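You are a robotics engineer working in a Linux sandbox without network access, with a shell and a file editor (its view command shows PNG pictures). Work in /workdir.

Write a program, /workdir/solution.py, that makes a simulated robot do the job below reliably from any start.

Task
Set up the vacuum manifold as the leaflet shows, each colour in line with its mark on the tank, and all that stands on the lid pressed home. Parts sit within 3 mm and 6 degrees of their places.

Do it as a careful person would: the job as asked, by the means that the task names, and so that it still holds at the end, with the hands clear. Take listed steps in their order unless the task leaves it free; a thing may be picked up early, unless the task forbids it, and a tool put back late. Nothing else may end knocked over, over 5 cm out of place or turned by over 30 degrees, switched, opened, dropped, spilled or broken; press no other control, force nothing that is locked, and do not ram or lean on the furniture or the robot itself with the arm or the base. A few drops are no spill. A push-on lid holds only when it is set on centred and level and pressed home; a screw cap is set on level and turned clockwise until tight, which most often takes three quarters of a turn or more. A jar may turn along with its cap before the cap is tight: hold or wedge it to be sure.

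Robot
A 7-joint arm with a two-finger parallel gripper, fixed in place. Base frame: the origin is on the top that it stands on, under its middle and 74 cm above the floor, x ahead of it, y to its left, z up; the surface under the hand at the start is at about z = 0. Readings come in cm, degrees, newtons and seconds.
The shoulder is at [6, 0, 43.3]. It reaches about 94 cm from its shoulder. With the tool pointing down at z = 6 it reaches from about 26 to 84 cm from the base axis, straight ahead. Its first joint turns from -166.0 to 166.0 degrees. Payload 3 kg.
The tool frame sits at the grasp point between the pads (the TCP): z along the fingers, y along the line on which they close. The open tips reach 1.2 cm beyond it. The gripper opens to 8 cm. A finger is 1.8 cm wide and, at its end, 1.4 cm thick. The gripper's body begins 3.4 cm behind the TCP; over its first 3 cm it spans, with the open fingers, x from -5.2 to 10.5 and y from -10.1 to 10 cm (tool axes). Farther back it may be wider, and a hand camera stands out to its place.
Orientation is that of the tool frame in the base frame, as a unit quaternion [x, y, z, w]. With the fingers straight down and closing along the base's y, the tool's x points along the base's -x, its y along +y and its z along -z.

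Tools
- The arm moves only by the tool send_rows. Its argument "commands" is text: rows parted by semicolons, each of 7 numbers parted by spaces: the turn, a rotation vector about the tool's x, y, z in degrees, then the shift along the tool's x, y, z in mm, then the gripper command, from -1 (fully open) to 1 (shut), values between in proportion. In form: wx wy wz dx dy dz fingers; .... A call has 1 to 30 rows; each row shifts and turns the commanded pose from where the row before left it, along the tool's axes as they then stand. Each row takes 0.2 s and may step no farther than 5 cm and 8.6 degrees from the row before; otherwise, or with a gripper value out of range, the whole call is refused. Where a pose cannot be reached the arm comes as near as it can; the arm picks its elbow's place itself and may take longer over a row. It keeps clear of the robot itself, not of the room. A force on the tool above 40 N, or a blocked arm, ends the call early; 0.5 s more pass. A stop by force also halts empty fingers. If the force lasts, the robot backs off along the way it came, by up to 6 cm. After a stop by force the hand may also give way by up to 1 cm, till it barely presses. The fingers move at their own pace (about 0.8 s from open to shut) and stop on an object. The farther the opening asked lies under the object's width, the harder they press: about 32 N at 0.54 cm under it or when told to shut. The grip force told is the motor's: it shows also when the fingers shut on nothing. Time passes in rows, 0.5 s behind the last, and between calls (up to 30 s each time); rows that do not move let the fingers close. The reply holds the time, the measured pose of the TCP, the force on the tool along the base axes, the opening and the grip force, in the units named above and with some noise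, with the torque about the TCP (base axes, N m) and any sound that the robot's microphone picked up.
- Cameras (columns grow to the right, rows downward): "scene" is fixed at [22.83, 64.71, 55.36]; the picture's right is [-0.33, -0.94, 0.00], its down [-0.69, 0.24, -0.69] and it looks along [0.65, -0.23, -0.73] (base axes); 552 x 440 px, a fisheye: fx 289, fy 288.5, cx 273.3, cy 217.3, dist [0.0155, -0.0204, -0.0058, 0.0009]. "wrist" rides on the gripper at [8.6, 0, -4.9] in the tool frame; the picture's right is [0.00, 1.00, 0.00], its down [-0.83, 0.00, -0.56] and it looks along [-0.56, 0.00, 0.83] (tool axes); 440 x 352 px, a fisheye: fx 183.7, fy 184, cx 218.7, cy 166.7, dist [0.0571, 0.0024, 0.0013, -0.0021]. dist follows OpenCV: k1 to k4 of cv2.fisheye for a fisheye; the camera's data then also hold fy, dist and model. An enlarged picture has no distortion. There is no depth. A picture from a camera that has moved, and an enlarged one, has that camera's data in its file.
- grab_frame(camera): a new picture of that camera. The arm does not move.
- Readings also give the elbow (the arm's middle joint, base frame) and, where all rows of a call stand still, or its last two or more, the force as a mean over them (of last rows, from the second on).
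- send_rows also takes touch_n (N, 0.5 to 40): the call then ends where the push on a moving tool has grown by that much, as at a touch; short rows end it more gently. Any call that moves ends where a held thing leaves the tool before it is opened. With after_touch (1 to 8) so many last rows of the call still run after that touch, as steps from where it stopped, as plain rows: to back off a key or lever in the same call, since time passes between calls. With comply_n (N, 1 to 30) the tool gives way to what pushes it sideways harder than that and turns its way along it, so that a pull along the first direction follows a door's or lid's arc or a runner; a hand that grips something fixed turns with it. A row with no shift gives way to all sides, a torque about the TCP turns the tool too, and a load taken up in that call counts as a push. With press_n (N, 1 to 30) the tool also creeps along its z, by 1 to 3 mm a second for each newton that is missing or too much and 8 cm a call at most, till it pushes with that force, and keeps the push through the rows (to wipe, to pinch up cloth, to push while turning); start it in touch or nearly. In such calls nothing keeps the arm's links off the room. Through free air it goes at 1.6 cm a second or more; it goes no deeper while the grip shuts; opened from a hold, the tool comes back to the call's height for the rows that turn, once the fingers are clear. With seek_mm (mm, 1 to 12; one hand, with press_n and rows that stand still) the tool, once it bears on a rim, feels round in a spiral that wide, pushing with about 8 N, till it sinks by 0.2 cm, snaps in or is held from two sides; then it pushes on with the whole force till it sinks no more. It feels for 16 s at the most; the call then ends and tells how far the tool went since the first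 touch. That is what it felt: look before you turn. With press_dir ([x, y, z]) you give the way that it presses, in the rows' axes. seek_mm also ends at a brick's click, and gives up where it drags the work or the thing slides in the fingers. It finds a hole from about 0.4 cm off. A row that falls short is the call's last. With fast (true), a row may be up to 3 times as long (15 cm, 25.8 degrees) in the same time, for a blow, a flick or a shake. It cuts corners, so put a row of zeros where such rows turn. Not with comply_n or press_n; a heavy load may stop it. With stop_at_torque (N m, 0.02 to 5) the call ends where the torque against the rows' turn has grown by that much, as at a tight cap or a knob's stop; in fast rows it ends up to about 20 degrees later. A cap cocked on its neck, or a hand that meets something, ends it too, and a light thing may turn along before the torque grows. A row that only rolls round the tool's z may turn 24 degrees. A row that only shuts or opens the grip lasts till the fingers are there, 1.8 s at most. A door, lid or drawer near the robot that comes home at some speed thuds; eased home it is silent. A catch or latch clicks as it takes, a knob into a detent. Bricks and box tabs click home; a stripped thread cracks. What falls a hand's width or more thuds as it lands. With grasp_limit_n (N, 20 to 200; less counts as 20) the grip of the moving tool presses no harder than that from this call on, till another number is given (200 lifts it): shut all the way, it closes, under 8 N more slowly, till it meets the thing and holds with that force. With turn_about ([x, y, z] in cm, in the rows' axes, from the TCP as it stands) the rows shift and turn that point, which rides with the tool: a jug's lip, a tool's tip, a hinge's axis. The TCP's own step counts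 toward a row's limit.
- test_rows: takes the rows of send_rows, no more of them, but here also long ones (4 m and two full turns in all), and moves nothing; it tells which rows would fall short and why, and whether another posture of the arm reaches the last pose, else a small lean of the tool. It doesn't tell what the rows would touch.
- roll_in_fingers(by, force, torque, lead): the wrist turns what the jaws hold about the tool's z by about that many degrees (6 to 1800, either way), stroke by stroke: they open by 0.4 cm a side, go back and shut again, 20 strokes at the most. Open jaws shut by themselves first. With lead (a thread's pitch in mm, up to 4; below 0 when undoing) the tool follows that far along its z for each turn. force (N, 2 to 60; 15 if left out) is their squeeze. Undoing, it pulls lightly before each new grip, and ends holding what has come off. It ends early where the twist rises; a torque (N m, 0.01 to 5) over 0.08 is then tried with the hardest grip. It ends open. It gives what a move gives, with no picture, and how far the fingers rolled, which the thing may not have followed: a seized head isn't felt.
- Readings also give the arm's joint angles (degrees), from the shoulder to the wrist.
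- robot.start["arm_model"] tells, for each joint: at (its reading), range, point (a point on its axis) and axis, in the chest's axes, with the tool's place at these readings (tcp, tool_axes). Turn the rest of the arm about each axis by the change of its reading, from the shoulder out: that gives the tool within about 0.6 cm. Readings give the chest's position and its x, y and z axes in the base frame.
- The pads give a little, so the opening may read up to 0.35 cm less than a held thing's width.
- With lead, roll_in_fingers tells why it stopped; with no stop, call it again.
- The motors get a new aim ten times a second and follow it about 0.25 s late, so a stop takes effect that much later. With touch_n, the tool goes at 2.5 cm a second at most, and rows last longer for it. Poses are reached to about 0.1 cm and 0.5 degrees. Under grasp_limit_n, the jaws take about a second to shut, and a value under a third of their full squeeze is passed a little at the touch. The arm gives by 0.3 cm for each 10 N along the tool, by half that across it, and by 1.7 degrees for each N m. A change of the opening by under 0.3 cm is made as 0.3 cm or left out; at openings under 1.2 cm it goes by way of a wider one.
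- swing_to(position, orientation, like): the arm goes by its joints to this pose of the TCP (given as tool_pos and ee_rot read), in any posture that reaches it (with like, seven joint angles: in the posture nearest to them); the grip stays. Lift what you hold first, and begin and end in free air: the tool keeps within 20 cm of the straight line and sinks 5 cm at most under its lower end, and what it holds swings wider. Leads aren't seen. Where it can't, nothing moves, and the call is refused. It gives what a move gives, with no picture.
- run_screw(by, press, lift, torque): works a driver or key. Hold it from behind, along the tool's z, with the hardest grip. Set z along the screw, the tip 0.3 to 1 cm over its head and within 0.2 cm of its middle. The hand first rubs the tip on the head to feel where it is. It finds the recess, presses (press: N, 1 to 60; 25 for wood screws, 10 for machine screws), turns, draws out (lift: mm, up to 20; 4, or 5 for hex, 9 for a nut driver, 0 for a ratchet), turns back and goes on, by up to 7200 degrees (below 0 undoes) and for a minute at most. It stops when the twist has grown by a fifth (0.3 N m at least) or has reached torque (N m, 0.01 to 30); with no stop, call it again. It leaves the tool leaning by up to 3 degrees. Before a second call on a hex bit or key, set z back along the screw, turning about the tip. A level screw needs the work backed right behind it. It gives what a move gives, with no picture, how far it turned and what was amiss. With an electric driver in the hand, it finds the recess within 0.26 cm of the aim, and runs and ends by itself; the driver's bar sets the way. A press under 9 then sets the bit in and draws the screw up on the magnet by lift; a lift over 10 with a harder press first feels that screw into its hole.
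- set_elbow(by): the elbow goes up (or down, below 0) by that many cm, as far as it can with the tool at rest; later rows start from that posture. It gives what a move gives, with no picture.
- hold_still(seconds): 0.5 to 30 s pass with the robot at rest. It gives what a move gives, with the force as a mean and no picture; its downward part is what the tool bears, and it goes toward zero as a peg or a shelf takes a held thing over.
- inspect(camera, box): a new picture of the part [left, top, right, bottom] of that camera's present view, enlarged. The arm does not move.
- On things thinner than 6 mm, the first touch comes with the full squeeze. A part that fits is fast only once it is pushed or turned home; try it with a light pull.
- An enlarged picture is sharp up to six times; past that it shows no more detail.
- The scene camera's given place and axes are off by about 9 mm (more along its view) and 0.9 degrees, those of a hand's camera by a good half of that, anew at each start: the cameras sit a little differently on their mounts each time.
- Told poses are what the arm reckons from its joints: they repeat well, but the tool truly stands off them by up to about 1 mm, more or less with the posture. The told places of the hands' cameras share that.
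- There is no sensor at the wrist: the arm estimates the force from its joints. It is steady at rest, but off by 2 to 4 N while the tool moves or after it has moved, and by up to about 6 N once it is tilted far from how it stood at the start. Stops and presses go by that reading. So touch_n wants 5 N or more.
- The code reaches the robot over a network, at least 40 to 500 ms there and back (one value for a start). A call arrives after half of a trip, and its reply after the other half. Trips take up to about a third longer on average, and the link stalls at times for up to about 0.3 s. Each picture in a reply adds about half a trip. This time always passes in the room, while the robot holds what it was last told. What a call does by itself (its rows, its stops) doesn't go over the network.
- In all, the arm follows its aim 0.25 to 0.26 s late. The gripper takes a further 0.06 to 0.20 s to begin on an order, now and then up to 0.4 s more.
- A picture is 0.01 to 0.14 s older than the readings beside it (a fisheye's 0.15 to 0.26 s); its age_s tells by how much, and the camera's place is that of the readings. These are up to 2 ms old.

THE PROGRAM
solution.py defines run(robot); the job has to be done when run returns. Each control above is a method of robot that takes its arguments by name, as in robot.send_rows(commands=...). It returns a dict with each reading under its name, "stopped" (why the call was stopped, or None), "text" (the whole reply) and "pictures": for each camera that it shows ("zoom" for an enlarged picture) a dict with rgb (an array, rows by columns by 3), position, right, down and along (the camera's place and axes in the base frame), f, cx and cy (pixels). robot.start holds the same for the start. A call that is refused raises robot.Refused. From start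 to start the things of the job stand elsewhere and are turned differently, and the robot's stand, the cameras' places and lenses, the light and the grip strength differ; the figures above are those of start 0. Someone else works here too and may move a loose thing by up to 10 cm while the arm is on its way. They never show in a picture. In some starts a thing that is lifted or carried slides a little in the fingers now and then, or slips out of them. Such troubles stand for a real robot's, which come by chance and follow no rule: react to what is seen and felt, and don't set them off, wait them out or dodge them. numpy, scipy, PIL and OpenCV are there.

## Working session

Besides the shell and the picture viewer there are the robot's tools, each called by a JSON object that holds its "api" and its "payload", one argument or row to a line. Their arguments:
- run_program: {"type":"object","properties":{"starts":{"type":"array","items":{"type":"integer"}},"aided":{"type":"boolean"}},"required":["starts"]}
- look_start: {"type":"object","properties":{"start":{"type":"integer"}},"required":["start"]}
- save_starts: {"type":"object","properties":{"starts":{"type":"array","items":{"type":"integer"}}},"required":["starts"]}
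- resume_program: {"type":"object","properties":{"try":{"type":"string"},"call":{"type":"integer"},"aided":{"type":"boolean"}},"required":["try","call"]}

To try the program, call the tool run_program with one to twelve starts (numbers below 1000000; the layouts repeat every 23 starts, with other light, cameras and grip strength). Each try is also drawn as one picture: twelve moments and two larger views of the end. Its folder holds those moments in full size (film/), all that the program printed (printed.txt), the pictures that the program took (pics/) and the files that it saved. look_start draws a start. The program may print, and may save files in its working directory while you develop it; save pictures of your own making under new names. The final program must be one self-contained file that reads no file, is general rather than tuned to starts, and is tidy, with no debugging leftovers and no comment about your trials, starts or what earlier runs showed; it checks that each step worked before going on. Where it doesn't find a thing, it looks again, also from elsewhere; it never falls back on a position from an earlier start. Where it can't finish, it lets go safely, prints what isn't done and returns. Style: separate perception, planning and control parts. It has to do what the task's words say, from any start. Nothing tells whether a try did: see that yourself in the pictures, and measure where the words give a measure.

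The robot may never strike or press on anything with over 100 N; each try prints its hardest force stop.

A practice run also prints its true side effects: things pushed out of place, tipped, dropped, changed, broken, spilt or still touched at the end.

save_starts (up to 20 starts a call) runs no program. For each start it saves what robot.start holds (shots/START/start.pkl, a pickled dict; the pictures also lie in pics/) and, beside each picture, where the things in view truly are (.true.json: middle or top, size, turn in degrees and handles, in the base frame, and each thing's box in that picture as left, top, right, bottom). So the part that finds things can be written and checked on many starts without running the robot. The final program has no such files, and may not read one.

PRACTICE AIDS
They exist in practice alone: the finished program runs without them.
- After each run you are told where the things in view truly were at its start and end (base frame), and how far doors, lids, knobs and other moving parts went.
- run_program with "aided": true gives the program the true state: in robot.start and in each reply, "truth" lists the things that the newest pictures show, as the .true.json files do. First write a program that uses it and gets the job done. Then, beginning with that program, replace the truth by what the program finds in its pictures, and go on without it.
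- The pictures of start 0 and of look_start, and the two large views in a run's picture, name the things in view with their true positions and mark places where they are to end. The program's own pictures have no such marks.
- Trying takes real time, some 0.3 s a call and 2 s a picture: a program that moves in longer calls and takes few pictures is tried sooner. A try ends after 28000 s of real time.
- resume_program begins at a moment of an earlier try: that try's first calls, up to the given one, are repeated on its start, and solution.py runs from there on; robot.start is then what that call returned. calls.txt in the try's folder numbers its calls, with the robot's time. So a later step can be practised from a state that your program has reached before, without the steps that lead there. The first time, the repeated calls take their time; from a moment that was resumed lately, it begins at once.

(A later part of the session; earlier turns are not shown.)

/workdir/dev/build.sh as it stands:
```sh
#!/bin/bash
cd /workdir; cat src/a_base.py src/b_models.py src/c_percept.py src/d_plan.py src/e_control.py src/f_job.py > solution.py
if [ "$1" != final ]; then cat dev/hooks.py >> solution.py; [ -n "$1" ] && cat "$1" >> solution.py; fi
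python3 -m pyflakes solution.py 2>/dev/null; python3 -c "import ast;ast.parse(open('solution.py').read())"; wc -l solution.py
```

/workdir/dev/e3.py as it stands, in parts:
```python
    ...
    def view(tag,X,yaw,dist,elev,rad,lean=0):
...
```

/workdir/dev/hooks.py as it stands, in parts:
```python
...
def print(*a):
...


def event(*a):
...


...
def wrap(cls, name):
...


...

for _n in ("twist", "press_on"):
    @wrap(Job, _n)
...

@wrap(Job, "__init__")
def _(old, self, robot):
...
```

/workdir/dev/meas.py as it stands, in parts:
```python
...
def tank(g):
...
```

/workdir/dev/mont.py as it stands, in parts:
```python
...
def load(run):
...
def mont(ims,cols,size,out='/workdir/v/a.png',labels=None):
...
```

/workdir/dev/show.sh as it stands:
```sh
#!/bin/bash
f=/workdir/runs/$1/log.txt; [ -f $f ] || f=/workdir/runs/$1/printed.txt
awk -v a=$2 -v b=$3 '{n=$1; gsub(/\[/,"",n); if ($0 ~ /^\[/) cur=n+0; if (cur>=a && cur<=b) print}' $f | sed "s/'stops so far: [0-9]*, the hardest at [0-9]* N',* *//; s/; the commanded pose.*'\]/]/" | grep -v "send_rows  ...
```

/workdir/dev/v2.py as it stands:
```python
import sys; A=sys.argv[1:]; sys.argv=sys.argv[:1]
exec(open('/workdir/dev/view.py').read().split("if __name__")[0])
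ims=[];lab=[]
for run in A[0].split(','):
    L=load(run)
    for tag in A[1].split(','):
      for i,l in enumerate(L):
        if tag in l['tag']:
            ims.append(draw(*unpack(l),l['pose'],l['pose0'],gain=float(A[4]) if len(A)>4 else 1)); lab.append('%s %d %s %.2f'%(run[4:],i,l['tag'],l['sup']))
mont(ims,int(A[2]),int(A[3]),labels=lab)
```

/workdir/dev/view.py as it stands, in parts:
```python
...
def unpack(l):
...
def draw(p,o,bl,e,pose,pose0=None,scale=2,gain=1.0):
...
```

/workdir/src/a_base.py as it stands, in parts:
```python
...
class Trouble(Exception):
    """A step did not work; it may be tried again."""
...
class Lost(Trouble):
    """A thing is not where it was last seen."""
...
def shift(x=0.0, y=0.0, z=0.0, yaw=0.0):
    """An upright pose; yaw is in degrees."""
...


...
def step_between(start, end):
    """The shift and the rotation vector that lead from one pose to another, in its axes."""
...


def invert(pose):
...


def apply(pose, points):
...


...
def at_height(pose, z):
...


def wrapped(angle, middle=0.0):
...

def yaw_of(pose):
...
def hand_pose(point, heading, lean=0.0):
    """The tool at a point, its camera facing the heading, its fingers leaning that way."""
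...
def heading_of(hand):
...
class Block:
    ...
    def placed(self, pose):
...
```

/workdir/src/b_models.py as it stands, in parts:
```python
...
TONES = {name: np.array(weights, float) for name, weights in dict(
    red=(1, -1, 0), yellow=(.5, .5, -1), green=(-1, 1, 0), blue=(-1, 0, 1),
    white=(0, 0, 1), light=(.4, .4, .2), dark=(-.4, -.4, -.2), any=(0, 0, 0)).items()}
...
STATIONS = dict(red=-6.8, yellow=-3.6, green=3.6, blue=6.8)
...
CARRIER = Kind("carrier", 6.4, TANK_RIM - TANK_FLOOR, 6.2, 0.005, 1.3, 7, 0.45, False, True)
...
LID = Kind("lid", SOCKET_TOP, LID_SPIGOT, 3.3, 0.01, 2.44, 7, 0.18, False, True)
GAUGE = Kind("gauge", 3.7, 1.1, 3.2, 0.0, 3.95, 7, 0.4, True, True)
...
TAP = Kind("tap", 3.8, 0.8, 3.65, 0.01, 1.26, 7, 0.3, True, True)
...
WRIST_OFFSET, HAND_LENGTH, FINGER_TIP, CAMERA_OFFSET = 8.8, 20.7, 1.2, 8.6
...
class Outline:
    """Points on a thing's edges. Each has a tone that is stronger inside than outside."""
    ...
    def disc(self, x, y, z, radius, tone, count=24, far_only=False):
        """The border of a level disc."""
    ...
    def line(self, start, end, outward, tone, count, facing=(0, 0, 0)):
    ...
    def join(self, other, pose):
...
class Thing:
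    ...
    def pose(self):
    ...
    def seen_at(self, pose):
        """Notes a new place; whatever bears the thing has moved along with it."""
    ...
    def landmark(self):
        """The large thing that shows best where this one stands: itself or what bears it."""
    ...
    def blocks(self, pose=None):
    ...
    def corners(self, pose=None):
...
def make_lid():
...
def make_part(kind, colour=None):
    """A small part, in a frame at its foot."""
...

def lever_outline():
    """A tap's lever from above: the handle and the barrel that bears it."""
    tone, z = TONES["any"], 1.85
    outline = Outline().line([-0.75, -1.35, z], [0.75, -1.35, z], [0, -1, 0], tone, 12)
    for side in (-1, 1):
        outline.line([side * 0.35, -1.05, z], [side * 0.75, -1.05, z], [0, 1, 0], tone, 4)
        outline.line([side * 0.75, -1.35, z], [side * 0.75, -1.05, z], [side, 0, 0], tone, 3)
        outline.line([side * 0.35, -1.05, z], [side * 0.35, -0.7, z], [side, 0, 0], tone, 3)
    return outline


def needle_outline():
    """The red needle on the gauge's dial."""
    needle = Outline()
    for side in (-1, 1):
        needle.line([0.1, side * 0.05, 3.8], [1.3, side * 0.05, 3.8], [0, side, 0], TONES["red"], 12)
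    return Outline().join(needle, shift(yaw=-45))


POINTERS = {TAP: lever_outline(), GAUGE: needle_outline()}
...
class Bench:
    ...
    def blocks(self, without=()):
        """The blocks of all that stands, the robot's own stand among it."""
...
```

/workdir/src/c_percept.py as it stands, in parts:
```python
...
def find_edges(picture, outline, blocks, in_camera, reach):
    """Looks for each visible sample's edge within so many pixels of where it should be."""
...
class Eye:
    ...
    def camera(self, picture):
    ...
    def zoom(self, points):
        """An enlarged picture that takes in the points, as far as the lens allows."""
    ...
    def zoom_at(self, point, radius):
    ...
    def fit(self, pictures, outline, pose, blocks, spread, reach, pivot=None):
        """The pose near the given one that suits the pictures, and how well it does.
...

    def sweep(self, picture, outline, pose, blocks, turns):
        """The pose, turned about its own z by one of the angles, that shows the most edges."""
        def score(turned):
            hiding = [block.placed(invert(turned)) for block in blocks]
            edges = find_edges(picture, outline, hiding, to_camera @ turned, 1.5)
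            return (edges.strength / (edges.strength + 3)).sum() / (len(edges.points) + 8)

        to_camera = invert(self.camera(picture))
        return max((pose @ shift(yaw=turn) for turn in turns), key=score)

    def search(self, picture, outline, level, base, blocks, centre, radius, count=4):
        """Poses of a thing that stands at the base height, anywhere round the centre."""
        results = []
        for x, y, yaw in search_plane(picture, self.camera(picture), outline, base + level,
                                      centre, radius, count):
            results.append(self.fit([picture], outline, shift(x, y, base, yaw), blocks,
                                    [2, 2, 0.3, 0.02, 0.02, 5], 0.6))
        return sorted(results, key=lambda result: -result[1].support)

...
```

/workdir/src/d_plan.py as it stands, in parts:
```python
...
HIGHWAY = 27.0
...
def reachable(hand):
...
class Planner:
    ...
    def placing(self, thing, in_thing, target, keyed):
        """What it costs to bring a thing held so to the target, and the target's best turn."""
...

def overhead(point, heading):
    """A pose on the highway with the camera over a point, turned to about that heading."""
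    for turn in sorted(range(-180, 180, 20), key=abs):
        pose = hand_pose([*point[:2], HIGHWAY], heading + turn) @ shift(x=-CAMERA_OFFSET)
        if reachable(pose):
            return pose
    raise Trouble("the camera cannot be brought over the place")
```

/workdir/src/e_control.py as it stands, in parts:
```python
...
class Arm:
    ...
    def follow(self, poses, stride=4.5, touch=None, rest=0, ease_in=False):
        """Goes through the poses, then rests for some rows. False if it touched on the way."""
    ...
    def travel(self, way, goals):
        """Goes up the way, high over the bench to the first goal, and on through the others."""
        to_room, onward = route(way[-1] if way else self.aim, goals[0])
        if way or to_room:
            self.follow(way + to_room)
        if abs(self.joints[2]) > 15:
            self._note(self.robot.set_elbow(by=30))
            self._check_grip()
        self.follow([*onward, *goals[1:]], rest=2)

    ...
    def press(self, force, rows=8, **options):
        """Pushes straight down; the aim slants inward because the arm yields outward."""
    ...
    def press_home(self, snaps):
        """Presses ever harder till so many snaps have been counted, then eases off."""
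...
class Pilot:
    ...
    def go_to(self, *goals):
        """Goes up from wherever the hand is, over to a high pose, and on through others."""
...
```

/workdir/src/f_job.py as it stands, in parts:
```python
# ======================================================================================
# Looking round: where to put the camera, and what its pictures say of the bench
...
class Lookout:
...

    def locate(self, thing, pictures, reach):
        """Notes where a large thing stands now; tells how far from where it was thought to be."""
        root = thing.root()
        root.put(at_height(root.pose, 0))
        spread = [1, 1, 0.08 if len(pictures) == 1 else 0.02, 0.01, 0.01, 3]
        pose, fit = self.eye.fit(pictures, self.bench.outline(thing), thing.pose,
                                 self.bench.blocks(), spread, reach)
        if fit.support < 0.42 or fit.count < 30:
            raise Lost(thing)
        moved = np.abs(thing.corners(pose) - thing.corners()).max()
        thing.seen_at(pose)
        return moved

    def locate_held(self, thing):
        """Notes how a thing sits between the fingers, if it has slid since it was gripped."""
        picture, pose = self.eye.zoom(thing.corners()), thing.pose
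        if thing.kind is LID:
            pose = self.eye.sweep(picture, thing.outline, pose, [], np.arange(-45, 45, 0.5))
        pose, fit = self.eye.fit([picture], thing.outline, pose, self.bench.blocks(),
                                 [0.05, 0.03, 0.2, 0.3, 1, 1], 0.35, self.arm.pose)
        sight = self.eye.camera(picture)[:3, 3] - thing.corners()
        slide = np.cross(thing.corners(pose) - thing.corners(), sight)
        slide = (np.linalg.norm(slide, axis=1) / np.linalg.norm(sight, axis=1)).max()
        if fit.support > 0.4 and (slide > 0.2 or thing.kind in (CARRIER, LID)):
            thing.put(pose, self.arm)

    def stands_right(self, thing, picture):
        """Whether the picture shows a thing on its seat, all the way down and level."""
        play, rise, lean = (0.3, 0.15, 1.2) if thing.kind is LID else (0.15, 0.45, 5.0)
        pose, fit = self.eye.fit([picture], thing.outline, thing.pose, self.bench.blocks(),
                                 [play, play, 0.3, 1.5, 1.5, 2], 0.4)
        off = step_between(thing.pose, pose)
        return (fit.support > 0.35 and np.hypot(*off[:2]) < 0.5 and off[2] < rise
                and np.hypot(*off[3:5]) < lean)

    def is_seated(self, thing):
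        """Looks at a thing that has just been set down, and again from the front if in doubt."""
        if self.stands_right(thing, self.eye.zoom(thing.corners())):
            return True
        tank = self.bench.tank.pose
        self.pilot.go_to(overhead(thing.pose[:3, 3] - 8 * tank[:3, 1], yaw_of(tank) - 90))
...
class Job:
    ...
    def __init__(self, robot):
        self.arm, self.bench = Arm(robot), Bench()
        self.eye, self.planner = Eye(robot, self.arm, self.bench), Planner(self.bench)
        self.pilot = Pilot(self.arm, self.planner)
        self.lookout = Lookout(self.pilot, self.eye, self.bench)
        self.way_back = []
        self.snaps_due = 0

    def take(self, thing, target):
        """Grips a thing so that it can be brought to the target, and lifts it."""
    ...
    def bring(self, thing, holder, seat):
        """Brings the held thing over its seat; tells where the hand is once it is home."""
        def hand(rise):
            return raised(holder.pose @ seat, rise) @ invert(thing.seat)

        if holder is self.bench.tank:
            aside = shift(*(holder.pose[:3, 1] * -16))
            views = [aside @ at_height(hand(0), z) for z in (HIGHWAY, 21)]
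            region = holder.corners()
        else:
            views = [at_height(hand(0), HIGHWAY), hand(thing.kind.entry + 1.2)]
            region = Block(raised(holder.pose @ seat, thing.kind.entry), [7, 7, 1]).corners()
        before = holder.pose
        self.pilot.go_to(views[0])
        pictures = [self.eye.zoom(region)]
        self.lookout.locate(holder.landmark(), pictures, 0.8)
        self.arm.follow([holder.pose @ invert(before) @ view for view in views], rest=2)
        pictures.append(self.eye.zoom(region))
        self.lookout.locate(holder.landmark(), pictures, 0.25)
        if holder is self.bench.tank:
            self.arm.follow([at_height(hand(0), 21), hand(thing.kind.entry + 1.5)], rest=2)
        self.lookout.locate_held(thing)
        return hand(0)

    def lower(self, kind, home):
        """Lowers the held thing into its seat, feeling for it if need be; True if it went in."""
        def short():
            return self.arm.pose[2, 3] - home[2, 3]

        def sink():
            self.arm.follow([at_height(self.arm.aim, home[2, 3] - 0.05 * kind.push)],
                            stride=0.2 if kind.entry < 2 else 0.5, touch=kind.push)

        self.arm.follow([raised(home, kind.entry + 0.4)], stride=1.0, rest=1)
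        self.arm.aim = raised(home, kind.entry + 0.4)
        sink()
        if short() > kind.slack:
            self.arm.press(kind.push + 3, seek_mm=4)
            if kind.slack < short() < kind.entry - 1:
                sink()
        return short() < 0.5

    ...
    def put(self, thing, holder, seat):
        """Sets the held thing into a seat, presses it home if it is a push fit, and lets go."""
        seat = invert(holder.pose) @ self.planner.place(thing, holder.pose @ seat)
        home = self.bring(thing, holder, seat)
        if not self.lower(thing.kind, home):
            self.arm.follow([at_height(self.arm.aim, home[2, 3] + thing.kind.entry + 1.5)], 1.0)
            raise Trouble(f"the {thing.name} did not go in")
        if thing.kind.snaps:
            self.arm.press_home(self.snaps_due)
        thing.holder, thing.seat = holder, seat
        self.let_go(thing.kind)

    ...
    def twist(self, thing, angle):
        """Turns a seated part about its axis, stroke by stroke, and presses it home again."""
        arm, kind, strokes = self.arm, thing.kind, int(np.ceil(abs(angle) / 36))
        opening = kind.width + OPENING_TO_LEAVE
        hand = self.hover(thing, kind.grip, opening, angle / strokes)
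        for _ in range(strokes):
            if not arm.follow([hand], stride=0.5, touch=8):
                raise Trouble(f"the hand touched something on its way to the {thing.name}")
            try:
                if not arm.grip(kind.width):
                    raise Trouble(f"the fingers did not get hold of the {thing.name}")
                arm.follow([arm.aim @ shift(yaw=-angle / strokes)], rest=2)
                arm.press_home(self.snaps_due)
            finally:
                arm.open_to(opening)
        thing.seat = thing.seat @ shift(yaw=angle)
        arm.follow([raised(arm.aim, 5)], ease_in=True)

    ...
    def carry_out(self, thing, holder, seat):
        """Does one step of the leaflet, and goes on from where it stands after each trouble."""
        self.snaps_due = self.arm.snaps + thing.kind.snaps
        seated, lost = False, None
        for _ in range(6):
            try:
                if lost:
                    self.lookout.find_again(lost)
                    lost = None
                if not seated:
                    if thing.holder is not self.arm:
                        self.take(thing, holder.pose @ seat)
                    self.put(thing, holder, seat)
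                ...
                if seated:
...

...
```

```bash
cd /workdir; export OMP_NUM_THREADS=1 OPENBLAS_NUM_THREADS=1; cat dev/mont.py; for s in 5 8 13 14; do echo == $s; cat runs/014_start$s/events.txt | cut -c1-130 | head -60; done; python3 dev/v2.py 014_start8,014_start14 "read_turn" 6 300 1.2; ls -la v
```

```text
import sys,pickle,cv2,numpy as np,glob
def load(run):
    f=glob.glob(f'/workdir/runs/{run}' + ('' if '_' in run else '*') + '/log.pkl')[0]
    return pickle.load(open(f,'rb'))
def mont(ims,cols,size,out='/workdir/v/a.png',labels=None):
    o=[]
    for i,im in enumerate(ims):
        s=size/max(im.shape[:2]); im=cv2.resize(im,None,fx=s,fy=s,interpolation=cv2.INTER_CUBIC if s>1 else cv2.INTER_AREA)
        c=np.zeros((size,size,3),np.uint8); c[:im.shape[0],:im.shape[1]]=im[:size,:size]
        if labels: cv2.putText(c,labels[i],(4,14),0,0.45,(255,0,255),1,cv2.LINE_AA)
        o.append(c)
    while len(o)%cols: o.append(np.zeros_like(o[0]))
    cv2.imwrite(out,np.vstack([np.hstack(o[i:i+cols]) for i in range(0,len(o),cols)])[:,:,::-1])
if __name__=='__main__':
    L=load(sys.argv[1])
    if len(sys.argv)<3:
        for i,l in enumerate(L): print(i,l['tag'],l['pic']['rgb'].shape,l['pic']['f'])
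    else:
        idx=eval(sys.argv[2]); mont([L[i]['pic']['rgb'] for i in idx],int(sys.argv[3]),int(sys.argv[4]),labels=[f"{i} {L[i]['tag']}" for i in idx])
== 5
83 not right yellow vial  0.31 n 23 [-0.07 -0.03 -0.05  0.27  1.49  0.  ]
86 not right yellow vial  0.00 n 0 [0. 0. 0. 0. 0. 0.]
124 Trying again: the lid is not where it was.
154 askew gauge 180.0
173 twist gauge -179.5
212 twist gauge -123.0
244 twist gauge -85.9
270 twist gauge -57.3
301 sought stopper True [-0.37 -0.24  0.03]
306    TRUE seated stopper [ 0.38 -0.01  0.04] yaw 0.7 tilt 0/0.0
319 slid stopper [-0.05  0.03  0.22  0.35 -0.11  0.06]
333 askew red tap -10.7
350 twist red tap 10.9
365 twist red tap 12.2
381    TRUE turn red tap [0.02 0.12 0.04] yaw -2.7 tilt 0/0.0
381 twist red tap 8.2
388 heard: pop [16.1, 36.2, 13.4, 116.6, -15.5, 28.9, 4.3]
397 twist red tap 5.4
404 heard: pop [16.7, 36.2, 12.8, 116.6, -15.7, 28.9, 6.4]
415 askew yellow tap -5.8
434 twist yellow tap 7.8
450 twist yellow tap 6.2
466 twist yellow tap 4.8
482 twist yellow tap 6.0
489 heard: pop [14.3, 32.8, 14.3, 123.7, -17.1, 25.5, 7.5]
519    TRUE turn green tap [0.09 0.07 0.04] yaw -3.5 tilt 0/0.0
519 twist green tap -168.6
525 heard: pop [41.4, 25.1, -9.2, 138.2, 13.7, 17.3, 4.9]
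531 heard: pop [40.5, 24.8, -8.5, 138.3, 12.6, 17.5, 5.9]
537 heard: pop [39.9, 25.2, -8.1, 138.1, 11.1, 17.8, 6.5]
543 heard: pop [38.8, 25.0, -7.2, 138.3, 10.3, 17.5, 6.9]
549 heard: pop [38.2, 25.1, -6.7, 138.2, 9.3, 17.8, 8.0]
557 twist green tap -5.1
563 heard: pop [38.0, 24.9, -6.6, 137.9, 9.6, 18.1, -6.6]
576 askew blue tap 165.0
582    TRUE held blue tap [0.03 0.01 0.01] yaw -11.5 tilt 1/0.2
585 sought tap True [-0.14  0.38 -0.05]
590    TRUE seated blue tap [-0.11 -0.36  0.09] yaw -15.2 tilt 0/0.0
594 twist blue tap -149.9
602 heard: pop [22.9, 22.0, 5.5, 143.9, -8.5, 14.3, 19.4]
608 heard: pop [23.0, 21.9, 5.5, 144.3, -8.8, 13.7, 19.3]
626 heard: pop [23.5, 22.1, 5.1, 144.0, -8.8, 14.2, 19.8]
634 twist blue tap -68.6
640 heard: pop [26.9, 21.9, 2.5, 144.3, -2.9, 13.6, 2.7]
646 heard: pop [26.8, 22.0, 2.5, 144.1, -3.4, 14.2, 3.7]
654 Trying again: it does not show which way the blue tap points.
657 Trying again: it does not show which way the blue tap points.
660 Trying again: it does not show which way the blue tap points.
663 Trying again: it does not show which way the blue tap points.
666 twist blue tap -19.7
672 heard: pop [29.3, 22.0, 0.5, 144.1, -0.4, 14.1, 8.4]
680 Trying again: it does not show which way the blue tap points.
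683 Trying again: it does not show which way the blue tap points.
683 Not done: the blue tap could not be put in its place
== 8
123 Trying again: the tank is not where it was.
149 askew gauge 180.0
168 twist gauge -178.4
208 twist gauge -123.3
242 twist gauge -85.7
270 twist gauge -56.8
332 askew red tap -10.7
349 twist red tap 10.5
363 Trying again: it does not show which way the red tap points.
366    TRUE turn red tap [-0.05 -0.01  0.04] yaw 2.5 tilt 0/0.0
366 twist red tap 13.2
380 Trying again: it does not show which way the red tap points.
383 twist red tap 13.1
397 twist red tap 10.9
411 Trying again: it does not show which way the red tap points.
414 Trying again: it does not show which way the red tap points.
417 twist red tap 10.7
431 Trying again: it does not show which way the red tap points.
434 twist red tap 10.7
448 twist red tap 11.1
462 Trying again: it does not show which way the red tap points.
462 Not done: the red tap could not be put in its place
== 13
39    TRUE held carrier [0.02 0.09 0.29] yaw -0.1 tilt 0/0.2
39 slid carrier [ 0.01  0.04 -0.27  0.13 -0.24  0.09]
128    TRUE held lid [-0.09  0.03  0.53] yaw 0.2 tilt 0/0.3
128 slid lid [-0.04  0.04 -0.57  0.15  0.11 -0.12]
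140 askew gauge 180.0
160 twist gauge -179.3
200 twist gauge -124.4
233 twist gauge -86.3
259 twist gauge -58.3
323 askew red tap -10.7
341 twist red tap 11.4
356    TRUE turn red tap [0.25 0.28 0.04] yaw 70.0 tilt 0/0.0
356 twist red tap 79.8
363 heard: pop [14.0, 34.0, 15.8, 121.9, -20.5, 26.4, -12.5]
369 heard: pop [13.9, 34.2, 16.1, 121.6, -20.1, 26.8, -13.2]
375 heard: pop [14.2, 34.0, 15.8, 121.8, -19.9, 26.9, -12.7]
384 twist red tap -61.3
391 heard: pop [21.9, 32.8, 8.6, 122.4, -10.6, 25.2, 23.3]
398 heard: pop [22.1, 33.0, 8.5, 122.3, -10.2, 25.7, 23.3]
406 twist red tap -6.6
424 heard: thud [31.8, 18.5, 20.0, 120.8, -9.0, 42.5, 25.1]
424 stopped in row 10: the held thing left the tool [31.8, 18.5, 20.0, 120.8, -9.0, 42.5, 25.1]
424 Not done: it slipped out of the fingers
== 14
75    TRUE held-after yellow vial [-0.11  0.    0.02] yaw 0.1 tilt 0/2.5
75 slid yellow vial [-0.28 -0.    0.06  0.19  2.6   0.27]
78 sought vial True [-0.57  0.34  0.12]
141 askew gauge 180.0
159 twist gauge -179.2
199 twist gauge -124.9
233 twist gauge -88.7
261 twist gauge -61.5
327 askew red tap -10.7
346 Trying again: it does not show which way the red tap points.
349    TRUE turn red tap [ 0.04 -0.02  0.02] yaw 3.0 tilt 0/0.0
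349 twist red tap 13.1
355 heard: pop [-46.5, 34.1, -9.0, 120.1, 11.2, 26.5, -18.7]
368 askew yellow tap -5.8
386 twist yellow tap 5.9
392 heard: pop [-45.2, 30.8, -10.0, 126.6, 13.1, 23.8, -17.3]
406 askew green tap -13.3
424 twist green tap 13.8
431 heard: pop [-37.3, 24.7, -16.2, 140.3, 22.5, 17.3, -29.3]
440 twist green tap 5.1
447 heard: pop [-36.0, 24.8, -17.2, 140.4, 23.6, 17.2, -25.5]
456 Trying again: it does not show which way the green tap points.
466 askew blue tap 23.7
485 Trying again: it does not show which way the blue tap points.
489 twist blue tap -23.8
496 heard: pop [-30.6, 22.7, -21.3, 145.6, 31.8, 15.5, -18.6]
505    TRUE turn blue tap [0.07 0.   0.08] yaw 3.7 tilt 0/0.0
505 twist blue tap -6.5
521 twist blue tap -7.9
537 twist blue tap -8.5
total 13604
drwxr-xr-x  2 agent agent    4096 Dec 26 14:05 .
drwxr-xr-x 10 agent agent    4096 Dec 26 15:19 ..
-rw-r--r--  1 agent agent 4154454 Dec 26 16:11 a.png
-rw-r--r--  1 agent agent    4457 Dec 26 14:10 p0.txt
-rw-r--r--  1 agent agent    3237 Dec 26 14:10 p1.txt
-rw-r--r--  1 agent agent 4350227 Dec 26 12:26 s.png
-rw-r--r--  1 agent agent 2846312 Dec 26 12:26 wa.png
-rw-r--r--  1 agent agent 2549032 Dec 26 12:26 wb.png
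```

```bash
cd /workdir; export OMP_NUM_THREADS=1 OPENBLAS_NUM_THREADS=1; python3 - <<'E'
import sys; sys.argv=sys.argv[:1]
exec(open('/workdir/dev/view.py').read().split("if __name__")[0])
ims=[];lab=[]
for run in ('014_start5','014_start8','014_start13','014_start14'):
    L=[l for l in load(run) if 'read_turn' in l['tag'] and 'tap' in l['tag']]
    print(run,len(L))
    for l in L[::max(1,len(L)//3)][:3]:
        ims.append(draw(*unpack(l),l['pose'],l['pose0'],gain=1.3)); lab.append('%s %s %.2f'%(run[4:],l['tag'],l['sup']))
mont(ims,4,380,labels=lab)
E
```

```text
014_start5 20
014_start8 13
014_start13 4
014_start14 14
```

View /workdir/v/a.png

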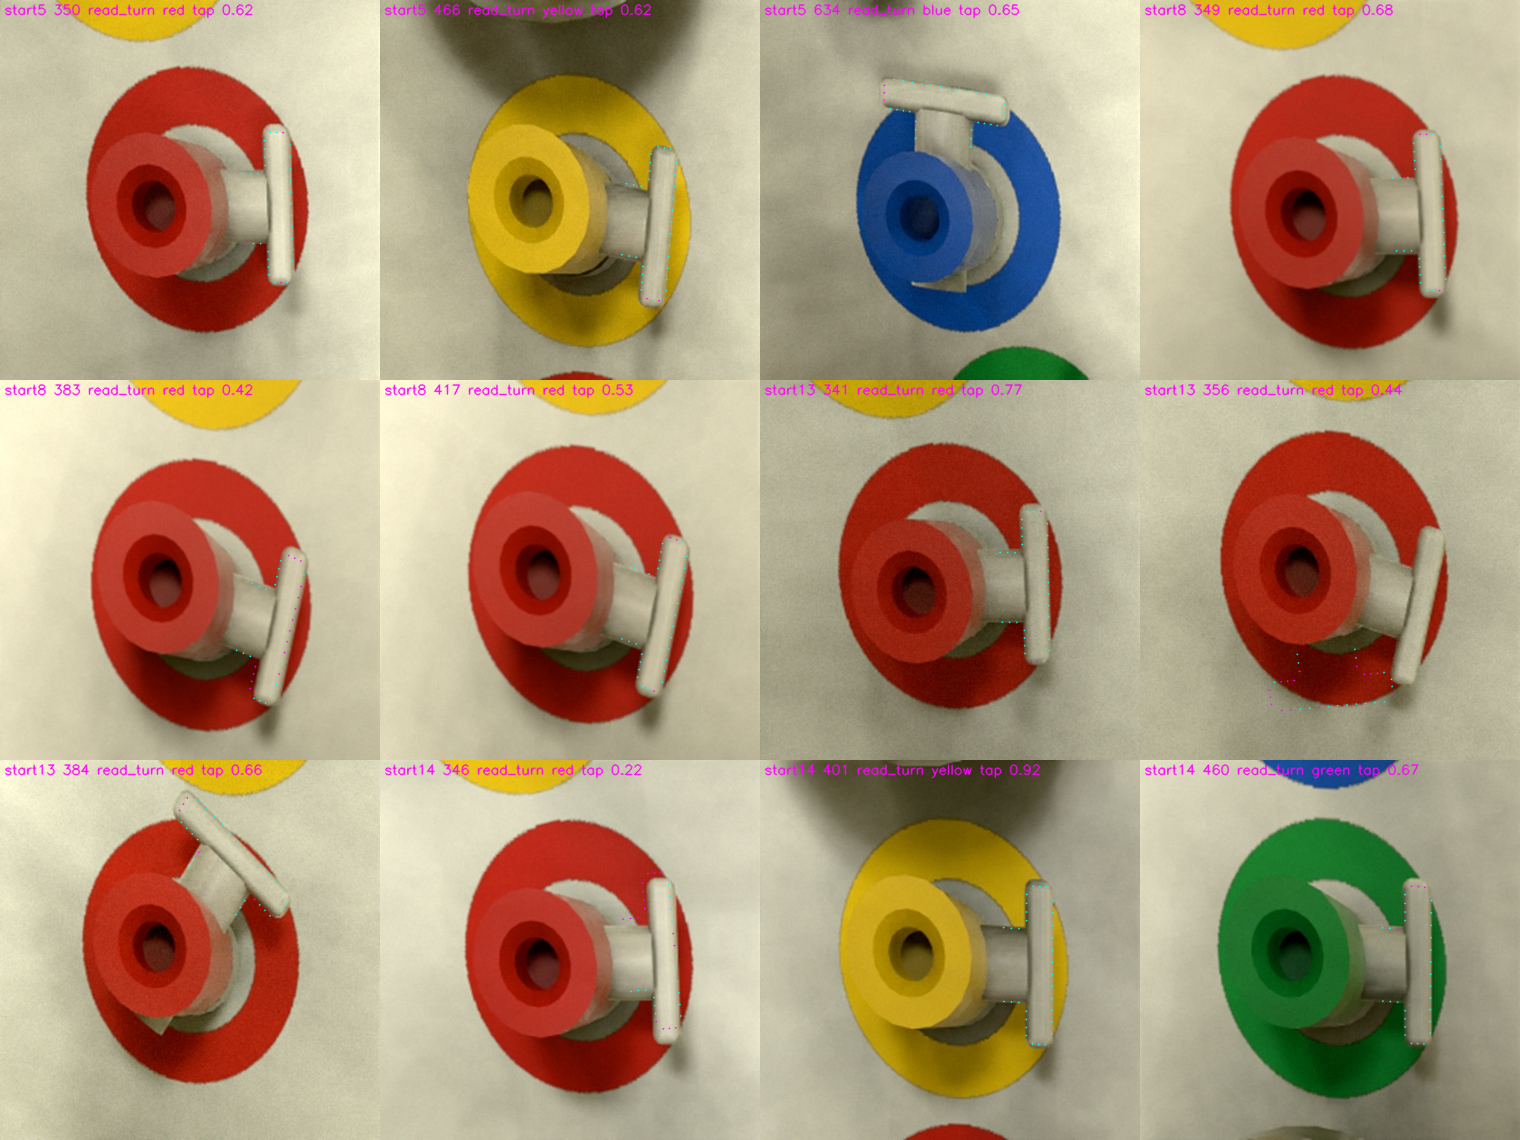

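```bash
cd /workdir; export OMP_NUM_THREADS=1 OPENBLAS_NUM_THREADS=1; cat > dev/t_turn.py <<'E'
import sys,time; sys.argv=sys.argv[:1]
exec(open('/workdir/dev/view.py').read().split("if __name__")[0])
def TT(l):
    T=l['truth']; return T['things'] if isinstance(T,dict) else T
def lever(hx=0.8,y0=-1.1,y1=-1.37,z=1.95,bx=0.36):
    tone=TONES["any"]
    o=Outline().line([-hx,y1,z],[hx,y1,z],[0,-1,0],tone,12)
    for s in(-1,1):
        o.line([s*.4,y0,z],[s*hx,y0,z],[0,1,0],tone,4)
        o.line([s*hx,y1,z],[s*hx,y0,z],[s,0,0],tone,2)
        o.line([s*bx,y0,z-.1],[s*bx,-.7,z-.1],[s,0,0],tone,3)
    return o
def sweep(self,picture,outline,pose,blocks,turns,reach):
    def score(turned):
        hiding=[b.placed(invert(turned)) for b in blocks]
        e=find_edges(picture,outline,hiding,to_camera@turned,reach)
        return (e.strength/(e.strength+3)).sum()/(len(e.points)+8)
    to_camera=invert(self.camera(picture))
    sc=np.array([score(pose@shift(yaw=t)) for t in turns]); i=sc.argmax()
    far=np.abs(wrapped(turns-turns[i]))>25
    return pose@shift(yaw=turns[i]),sc[i],sc[far].max()
R=[]
for run in ('014_start5','014_start8','014_start13','014_start14'):
    for l in load(run):
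        if 'read_turn' not in l['tag']: continue
        n=l['name'].split(); kind=TAP if n[-1]=='tap' else GAUGE
        p,o,bl,e=unpack(l); P=l['pose0']; th=make_part(kind,n[0] if kind is TAP else None)
        c=[t for t in TT(l) if l['name'] in t['name'] and np.linalg.norm(np.array(t['centre'])[:2]-P[:2,3])<1]
        if not c: continue
        top=Outline()
        if kind is TAP:
            tone=TONES[n[0]]; top.disc(0,0,3.72,.21,TONES['dark'],12).disc(0,0,3.8,.36,TONES['dark'],16)
            top.disc(0,0,1.8-1.9,1.42,tone,32)
        else: top=th.outline
        P1,f1=e.fit([p],top,P,th.blocks(P)[:1],[.2,.2,.05,.01,.01,.01],0.15)
        body=th.blocks(P1)[:1]; ptr=lever() if kind is TAP else POINTERS[GAUGE]
        d=np.linalg.norm((e.camera(p)-P1)[:3,3])
        q,s1,s2=sweep(e,p,ptr,P1,body,np.arange(0,360,2.0),np.round(0.04*p.data['f']/d*2)/2)
        q2,f=e.fit([p],ptr,q,body,[.04,.04,.03,.01,.01,3],0.06)
        R.append([kind is TAP,wrapped(yaw_of(q)-c[0]['yaw']),wrapped(yaw_of(q2)-c[0]['yaw']),f.support,f1.support,s1,s2,*f.values[:3],wrapped(yaw_of(l['pose'])-c[0]['yaw'])])
R=np.array(R,float); np.set_printoptions(threshold=99999)
for k in (0,1):
    r=R[R[:,0]==k]; print(k,len(r)); print('mean',r.mean(0)); print('sd  ',r.std(0)); print('min ',r.min(0)); print('max ',r.max(0))
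E
python3 dev/t_turn.py
```

```text
0 4
mean [ 0.    0.49 -0.32  0.92  0.54  0.48  0.1   0.01  0.01  0.    0.21]
sd   [0.   3.55 0.77 0.   0.1  0.07 0.01 0.03 0.03 0.   0.68]
min  [ 0.   -5.59 -1.58  0.91  0.37  0.39  0.08 -0.04 -0.05 -0.   -0.91]
max  [0.   3.32 0.32 0.92 0.64 0.57 0.11 0.04 0.03 0.   0.87]
1 51
mean [ 1.    0.04  0.04  0.77  0.68  0.5   0.26 -0.01 -0.02 -0.   -4.48]
sd   [ 0.    0.9   0.68  0.11  0.08  0.05  0.02  0.01  0.02  0.   19.65]
min  [  1.    -1.81  -1.     0.47   0.53   0.32   0.2   -0.03  -0.04  -0.   -90.78]
max  [ 1.    2.39  2.64  0.91  0.87  0.57  0.32  0.01  0.02  0.   13.53]
```

```bash
cd /workdir; export OMP_NUM_THREADS=1 OPENBLAS_NUM_THREADS=1; python3 - <<'E'
import sys; sys.argv=sys.argv[:1]
exec(open('/workdir/dev/view.py').read().split("if __name__")[0])
np.set_printoptions(precision=3)
for run in ('014_start8','014_start5','014_start14'):
    L=load(run); P=np.array([apply(invert(l['hand']),l['pic']['position']) for l in L]); m=np.median(P,0); d=np.linalg.norm(P-m,axis=1)
    print(run,m,np.percentile(d,[50,90,99]),[(L[i]['tag'],round(d[i],3)) for i in np.argsort(-d)[:6]])
print(L[0]['pic'].keys())
E
dev/show.sh 014_start8 116 130; sed -n 118,126p runs/014_start8/calls.txt | cut -c1-260
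```

```text
014_start8 [ 8.638 -0.    -4.93 ] [0.032 0.053 0.082] [('153 locate lid', np.float64(0.082)), ('168 read_turn gauge', np.float64(0.082)), ('167 locate lid', np.float64(0.079)), ('156 locate_held gauge', np.float64(0.07)), ('155 locate lid', np.float64(0.064)), ('84 locate carrier', np.float64(0.058))]
014_start5 [ 8.581 -0.037 -4.939] [0.033 0.085 0.108] [('137 locate tank', np.float64(0.151)), ('498 locate vial tray', np.float64(0.11)), ('594 read_turn blue tap', np.float64(0.104)), ('593 locate lid', np.float64(0.104)), ('158 locate lid', np.float64(0.101)), ('160 locate lid', np.float64(0.097))]
014_start14 [ 8.599 -0.051 -4.941] [0.033 0.06  0.097] [('64 locate vial tray', np.float64(0.122)), ('554 locate cartridge tray', np.float64(0.099)), ('303 locate cartridge tray', np.float64(0.094)), ('55 locate_held red vial', np.float64(0.088)), ('159 read_turn gauge', np.float64(0.084)), ('158 locate lid', np.float64(0.084))]
dict_keys(['position', 'right', 'down', 'along', 'f', 'cx', 'cy', 'age_s', 'rgb'])
[121 184]    fit locate tank sup 0.92 n 135 [ 0.26 -0.01  0.    0.   -0.   -0.47]
[123 186]    fit locate tank sup 0.39 n 237 [-0.    0.    0.01 -0.   -0.    0.17]
[123 186] PRINT Trying again: the tank is not where it was.
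[128 190]    fit candidates tank sup 0.29 n 42 [ 0.    0.03 -0.22 -0.   -0.   -0.6 ]
118 179.2 s send_rows
119 180.1 s set_elbow
120 183.8 s send_rows
121 184.0 s inspect
122 185.7 s send_rows
123 185.8 s inspect
124 186.8 s send_rows
125 187.7 s set_elbow
126 190.1 s send_rows
```

```bash
cd /workdir; cp -r src src_old2; python3 - <<'E'
import re
def sub(f,a,b):
    s=open(f).read(); assert s.count(a)==1,(f,a,s.count(a)); open(f,'w').write(s.replace(a,b))
def between(f,a,b,new):
    s=open(f).read(); i=s.index(a); j=s.index(b,i); open(f,'w').write(s[:i]+new+s[j:])

f='src/b_models.py'
between(f,'def lever_outline','def needle_outline','''def lever_outline():
    """A tap's lever from above: the handle and the barrel that bears it."""
    tone, z = TONES["any"], 1.95
    outline = Outline().line([-0.8, -1.37, z], [0.8, -1.37, z], [0, -1, 0], tone, 12)
    for side in (-1, 1):
        outline.line([side * 0.4, -1.1, z], [side * 0.8, -1.1, z], [0, 1, 0], tone, 4)
        outline.line([side * 0.8, -1.37, z], [side * 0.8, -1.1, z], [side, 0, 0], tone, 2)
        outline.line([side * 0.36, -1.1, 1.85], [side * 0.36, -0.7, 1.85], [side, 0, 0], tone, 3)
    return outline


''')
sub(f,'''        needle.line([0.1, side * 0.05, 3.8], [1.3, side * 0.05, 3.8], [0, side, 0], TONES["red"], 12)
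''','''        y = side * 0.05
        needle.line([0.1, y, 3.8], [1.3, y, 3.8], [0, side, 0], TONES["red"], 12)
''')

f='src/c_percept.py'
between(f,'    def sweep(','    def search(','''    def sweep(self, picture, outline, pose, blocks, turns):
        """The pose, turned about its own z by one of the angles, that shows the most edges."""
        def score(turned):
            hiding = [block.placed(invert(turned)) for block in blocks]
            edges = find_edges(picture, outline, hiding, invert(camera) @ turned, reach)
            return (edges.strength / (edges.strength + 3)).sum() / (len(edges.points) + 8)

        camera = self.camera(picture)
        reach = max(1.5, round(0.04 * picture.data["f"] / np.linalg.norm((camera - pose)[:3, 3])))
        return max((pose @ shift(yaw=turn) for turn in turns), key=score)

''')

f='src/d_plan.py'
between(f,'def overhead','    raise Trouble("the camera cannot','''def overhead(point, heading, back=0.0):
    """A pose on the highway, turned to about that heading, its camera so far behind a point."""
    for turn in sorted(range(-180, 180, 20), key=abs):
        pose = hand_pose([*point[:2], HIGHWAY], heading + turn) @ shift(x=back - CAMERA_OFFSET)
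        if reachable(pose):
            return pose
''')

f='src/e_control.py'
sub(f,'self.follow([*onward, *goals[1:]], rest=2)','self.follow([*onward, *goals[1:]], rest=4)')

f='src/f_job.py'
between(f,'    def locate(self','# =======','''    def locate(self, thing, pictures, reach):
        """Notes where a large thing stands now; tells how far from where it was thought to be."""
        root = thing.root()
        root.put(at_height(root.pose, 0))
        spread = [1, 1, 0.08 if len(pictures) == 1 else 0.02, 0.01, 0.01, 3]
        pose, fit = self.eye.fit(pictures, self.bench.outline(thing), thing.pose,
                                 self.bench.blocks(), spread, reach)
        if fit.support < 0.42 or fit.count < 30:
            if len(pictures) == 1:
                raise Lost(thing)
            return self.locate(thing, pictures[1:], 2 * reach)
        moved = np.abs(thing.corners(pose) - thing.corners()).max()
        thing.seen_at(pose)
        return moved

    def locate_held(self, thing, loosely):
        """Notes how a thing sits between the fingers, if it has slid since it was gripped.

        A small part shows few edges, so it is only let tilt if asked for loosely.
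        """
        picture, pose = self.eye.zoom(thing.corners()), thing.pose
        loosely = loosely or thing.landmark() is thing and thing.kind in (CARRIER, LID)
        if thing.kind is LID:
            pose = self.eye.sweep(picture, thing.outline, pose, [], np.arange(-45, 45, 0.5))
        if loosely:
            pose, fit = self.eye.fit([picture], thing.outline, pose, self.bench.blocks(),
                                     [0.05, 0.03, 0.2, 0.3, 1, 1], 0.35, self.arm.pose)
        else:
            pose, fit = self.eye.fit([picture], thing.outline, pose, self.bench.blocks(),
                                     [0.01, 0.01, 0.3, 0.03, 0.03, 0.03], 0.5)
        slide = np.abs(thing.corners(pose) - thing.corners()).max()
        if fit.support > 0.4 and loosely or fit.support > 0.25 and slide > 0.25 and not loosely:
            thing.put(pose, self.arm)

    def stands_right(self, thing, picture):
        """Whether the picture shows a thing on its seat, all the way down and level."""
        rise, lean = (0.15, 1.2) if thing.kind is LID else (0.5, 5.0)
        pose, fit = self.eye.fit([picture], thing.outline, thing.pose, self.bench.blocks(),
                                 [0.25, 0.25, 0.3, 1.5, 1.5, 2], 0.5)
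        off = step_between(thing.pose, pose)
        return (fit.support > 0.3 and np.hypot(*off[:2]) < 0.7 and off[2] < rise
                and np.hypot(*off[3:5]) < lean)

    def is_seated(self, thing):
        """Looks at a thing that has just been set down, and again from the front if in doubt."""
        if self.stands_right(thing, self.eye.zoom(thing.corners())):
            return True
        self.pilot.go_to(overhead(thing.pose[:3, 3], yaw_of(self.bench.tank.pose) + 90, 7))
        return self.stands_right(thing, self.eye.zoom(thing.corners()))

    def read_turn(self, thing):
        """Notes from above which way the lever or the needle of a part on the lid points."""
        lid, pointer = self.bench.lid, POINTERS[thing.kind]
        self.pilot.go_to(overhead(thing.pose[:3, 3] - 2.5 * lid.pose[:3, 1],
                                  heading_of(self.arm.aim)))
        self.locate(lid, [self.eye.zoom_at(thing.pose[:3, 3], 6)], 0.7)
        picture = self.eye.zoom(thing.corners())
        around = Outline().join(self.bench.outline(lid), invert(thing.seat))
        pose, _ = self.eye.fit([picture], around, thing.pose, self.bench.blocks(),
                               [0.2, 0.2, 0.05, 0.01, 0.01, 0.01], 0.15)
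        body = thing.blocks(pose)[:1]
        pose = self.eye.sweep(picture, pointer, pose, body, np.arange(0, 360, 2.0))
        pose, fit = self.eye.fit([picture], pointer, pose, body,
                                 [0.04, 0.04, 0.03, 0.01, 0.01, 3], 0.06)
        if fit.support < 0.4:
            raise Trouble(f"it does not show which way the {thing.name} points")
        thing.seat = thing.seat @ shift(yaw=yaw_of(invert(thing.pose) @ pose))


''')
sub(f,'loosely = loosely or thing.landmark() is thing and thing.kind in (CARRIER, LID)','loosely = loosely or thing.kind in (CARRIER, LID)')
sub(f,"        self.snaps_due = 0\n","        self.snaps_due = 0\n        self.missed = False\n")
sub(f,"self.lookout.locate_held(thing)","self.lookout.locate_held(thing, self.missed)")
sub(f,'''        self.arm.follow([holder.pose @ invert(before) @ view for view in views], rest=2)''','''        self.arm.follow([holder.pose @ invert(before) @ view for view in views], rest=3)''')
sub(f,'''        sink()
        if short() > kind.slack:
''','''        sink()
        if kind.slack < short() < kind.entry - 0.2:
            self.arm.press(kind.push + 3, 5)
        if short() > kind.slack:
''')
sub(f,'''            raise Trouble(f"the {thing.name} did not go in")
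        if thing.kind.snaps:
            self.arm.press_home(self.snaps_due)
''','''            self.missed = True
            raise Trouble(f"the {thing.name} did not go in")
        if thing.kind.snaps and thing.kind not in POINTERS:
            self.arm.press_home(self.snaps_due)
''')
sub(f,'''        """Sets the held thing into a seat, presses it home if it is a push fit, and lets go."""''',
'''        """Sets the held thing into a seat and lets go. A round push fit is pressed home."""''')
sub(f,'''stroke by stroke, and presses it home again."""''','''stroke by stroke."""''')
sub(f,'''                arm.press_home(self.snaps_due)
            finally''','''            finally''')
sub(f,"        seated, lost = False, None\n","        self.missed, seated, lost = False, False, None\n")
f='dev/hooks.py'
sub(f,'for _n in ("twist", "press_on"):','for _n in ("twist",):')
sub(f,'''@wrap(Job, "__init__")''','''@wrap(Job, "press_on")
def _(old, self, thing):
    n = self.arm.snaps; old(self, thing)
    (_say if self.arm.snaps > n and thing.kind in POINTERS else event)("press_on", thing.name, self.arm.snaps - n)


@wrap(Job, "__init__")''')
E
cat > dev/x_turn.py <<'E'


_rng = np.random.default_rng(int(time.time() * 1000) % 100000)
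@wrap(Planner, "place")
def _(old, self, thing, target):
    r = old(self, thing, target)
    if thing.kind in POINTERS and _rng.random() < 0.35:
        for _ in range(10):
            a = _rng.uniform(-25, 25) if _rng.random() < 0.7 else _rng.choice([180, 165, 195, 90, -90])
            c, t = self.placing(thing, invert(thing.seat), target @ shift(yaw=a), True)
            if c < 40:
                event("askew", thing.name, "%.1f" % a); return t
    return r
E
dev/build.sh dev/x_turn.py
export OMP_NUM_THREADS=1 OPENBLAS_NUM_THREADS=1
python3 - <<'E'
s=open('/workdir/dev/t_turn.py').read()
s=s.replace("        P1,f1=e.fit([p],top,","        top=Outline().join(th.outline,np.eye(4))\n        if kind is TAP: top.join(make_lid().outline,invert(shift(STATIONS[n[0]],0,1.9)))\n        P1,f1=e.fit([p],top,").replace("th.blocks(P)[:1],[.2","th.blocks(P),[.2")
s=s.replace("q,s1,s2=sweep(","q=e.sweep(p,POINTERS[kind],P1,body,np.arange(0,360,2.0)); _,s1,s2=sweep(")
open('/tmp/t.py','w').write(s)
E
python3 /tmp/t.py
```

```text
1678 solution.py
0 4
mean [ 0.    0.49 -0.32  0.92  0.54  0.48  0.1   0.01  0.01  0.    0.21]
sd   [0.   3.55 0.77 0.   0.1  0.07 0.01 0.03 0.03 0.   0.68]
min  [ 0.   -5.59 -1.58  0.91  0.37  0.39  0.08 -0.04 -0.05 -0.   -0.91]
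max  [0.   3.32 0.32 0.92 0.64 0.57 0.11 0.04 0.03 0.   0.87]
1 51
mean [ 1.    0.01 -0.02  0.79  0.6   0.51  0.26 -0.   -0.01  0.   -4.48]
sd   [ 0.    0.69  0.5   0.09  0.06  0.04  0.02  0.01  0.01  0.   19.65]
min  [  1.    -1.2   -0.91   0.47   0.45   0.32   0.21  -0.02  -0.03  -0.   -90.78]
max  [ 1.    1.49  1.1   0.91  0.73  0.57  0.32  0.01  0.01  0.   13.53]
```

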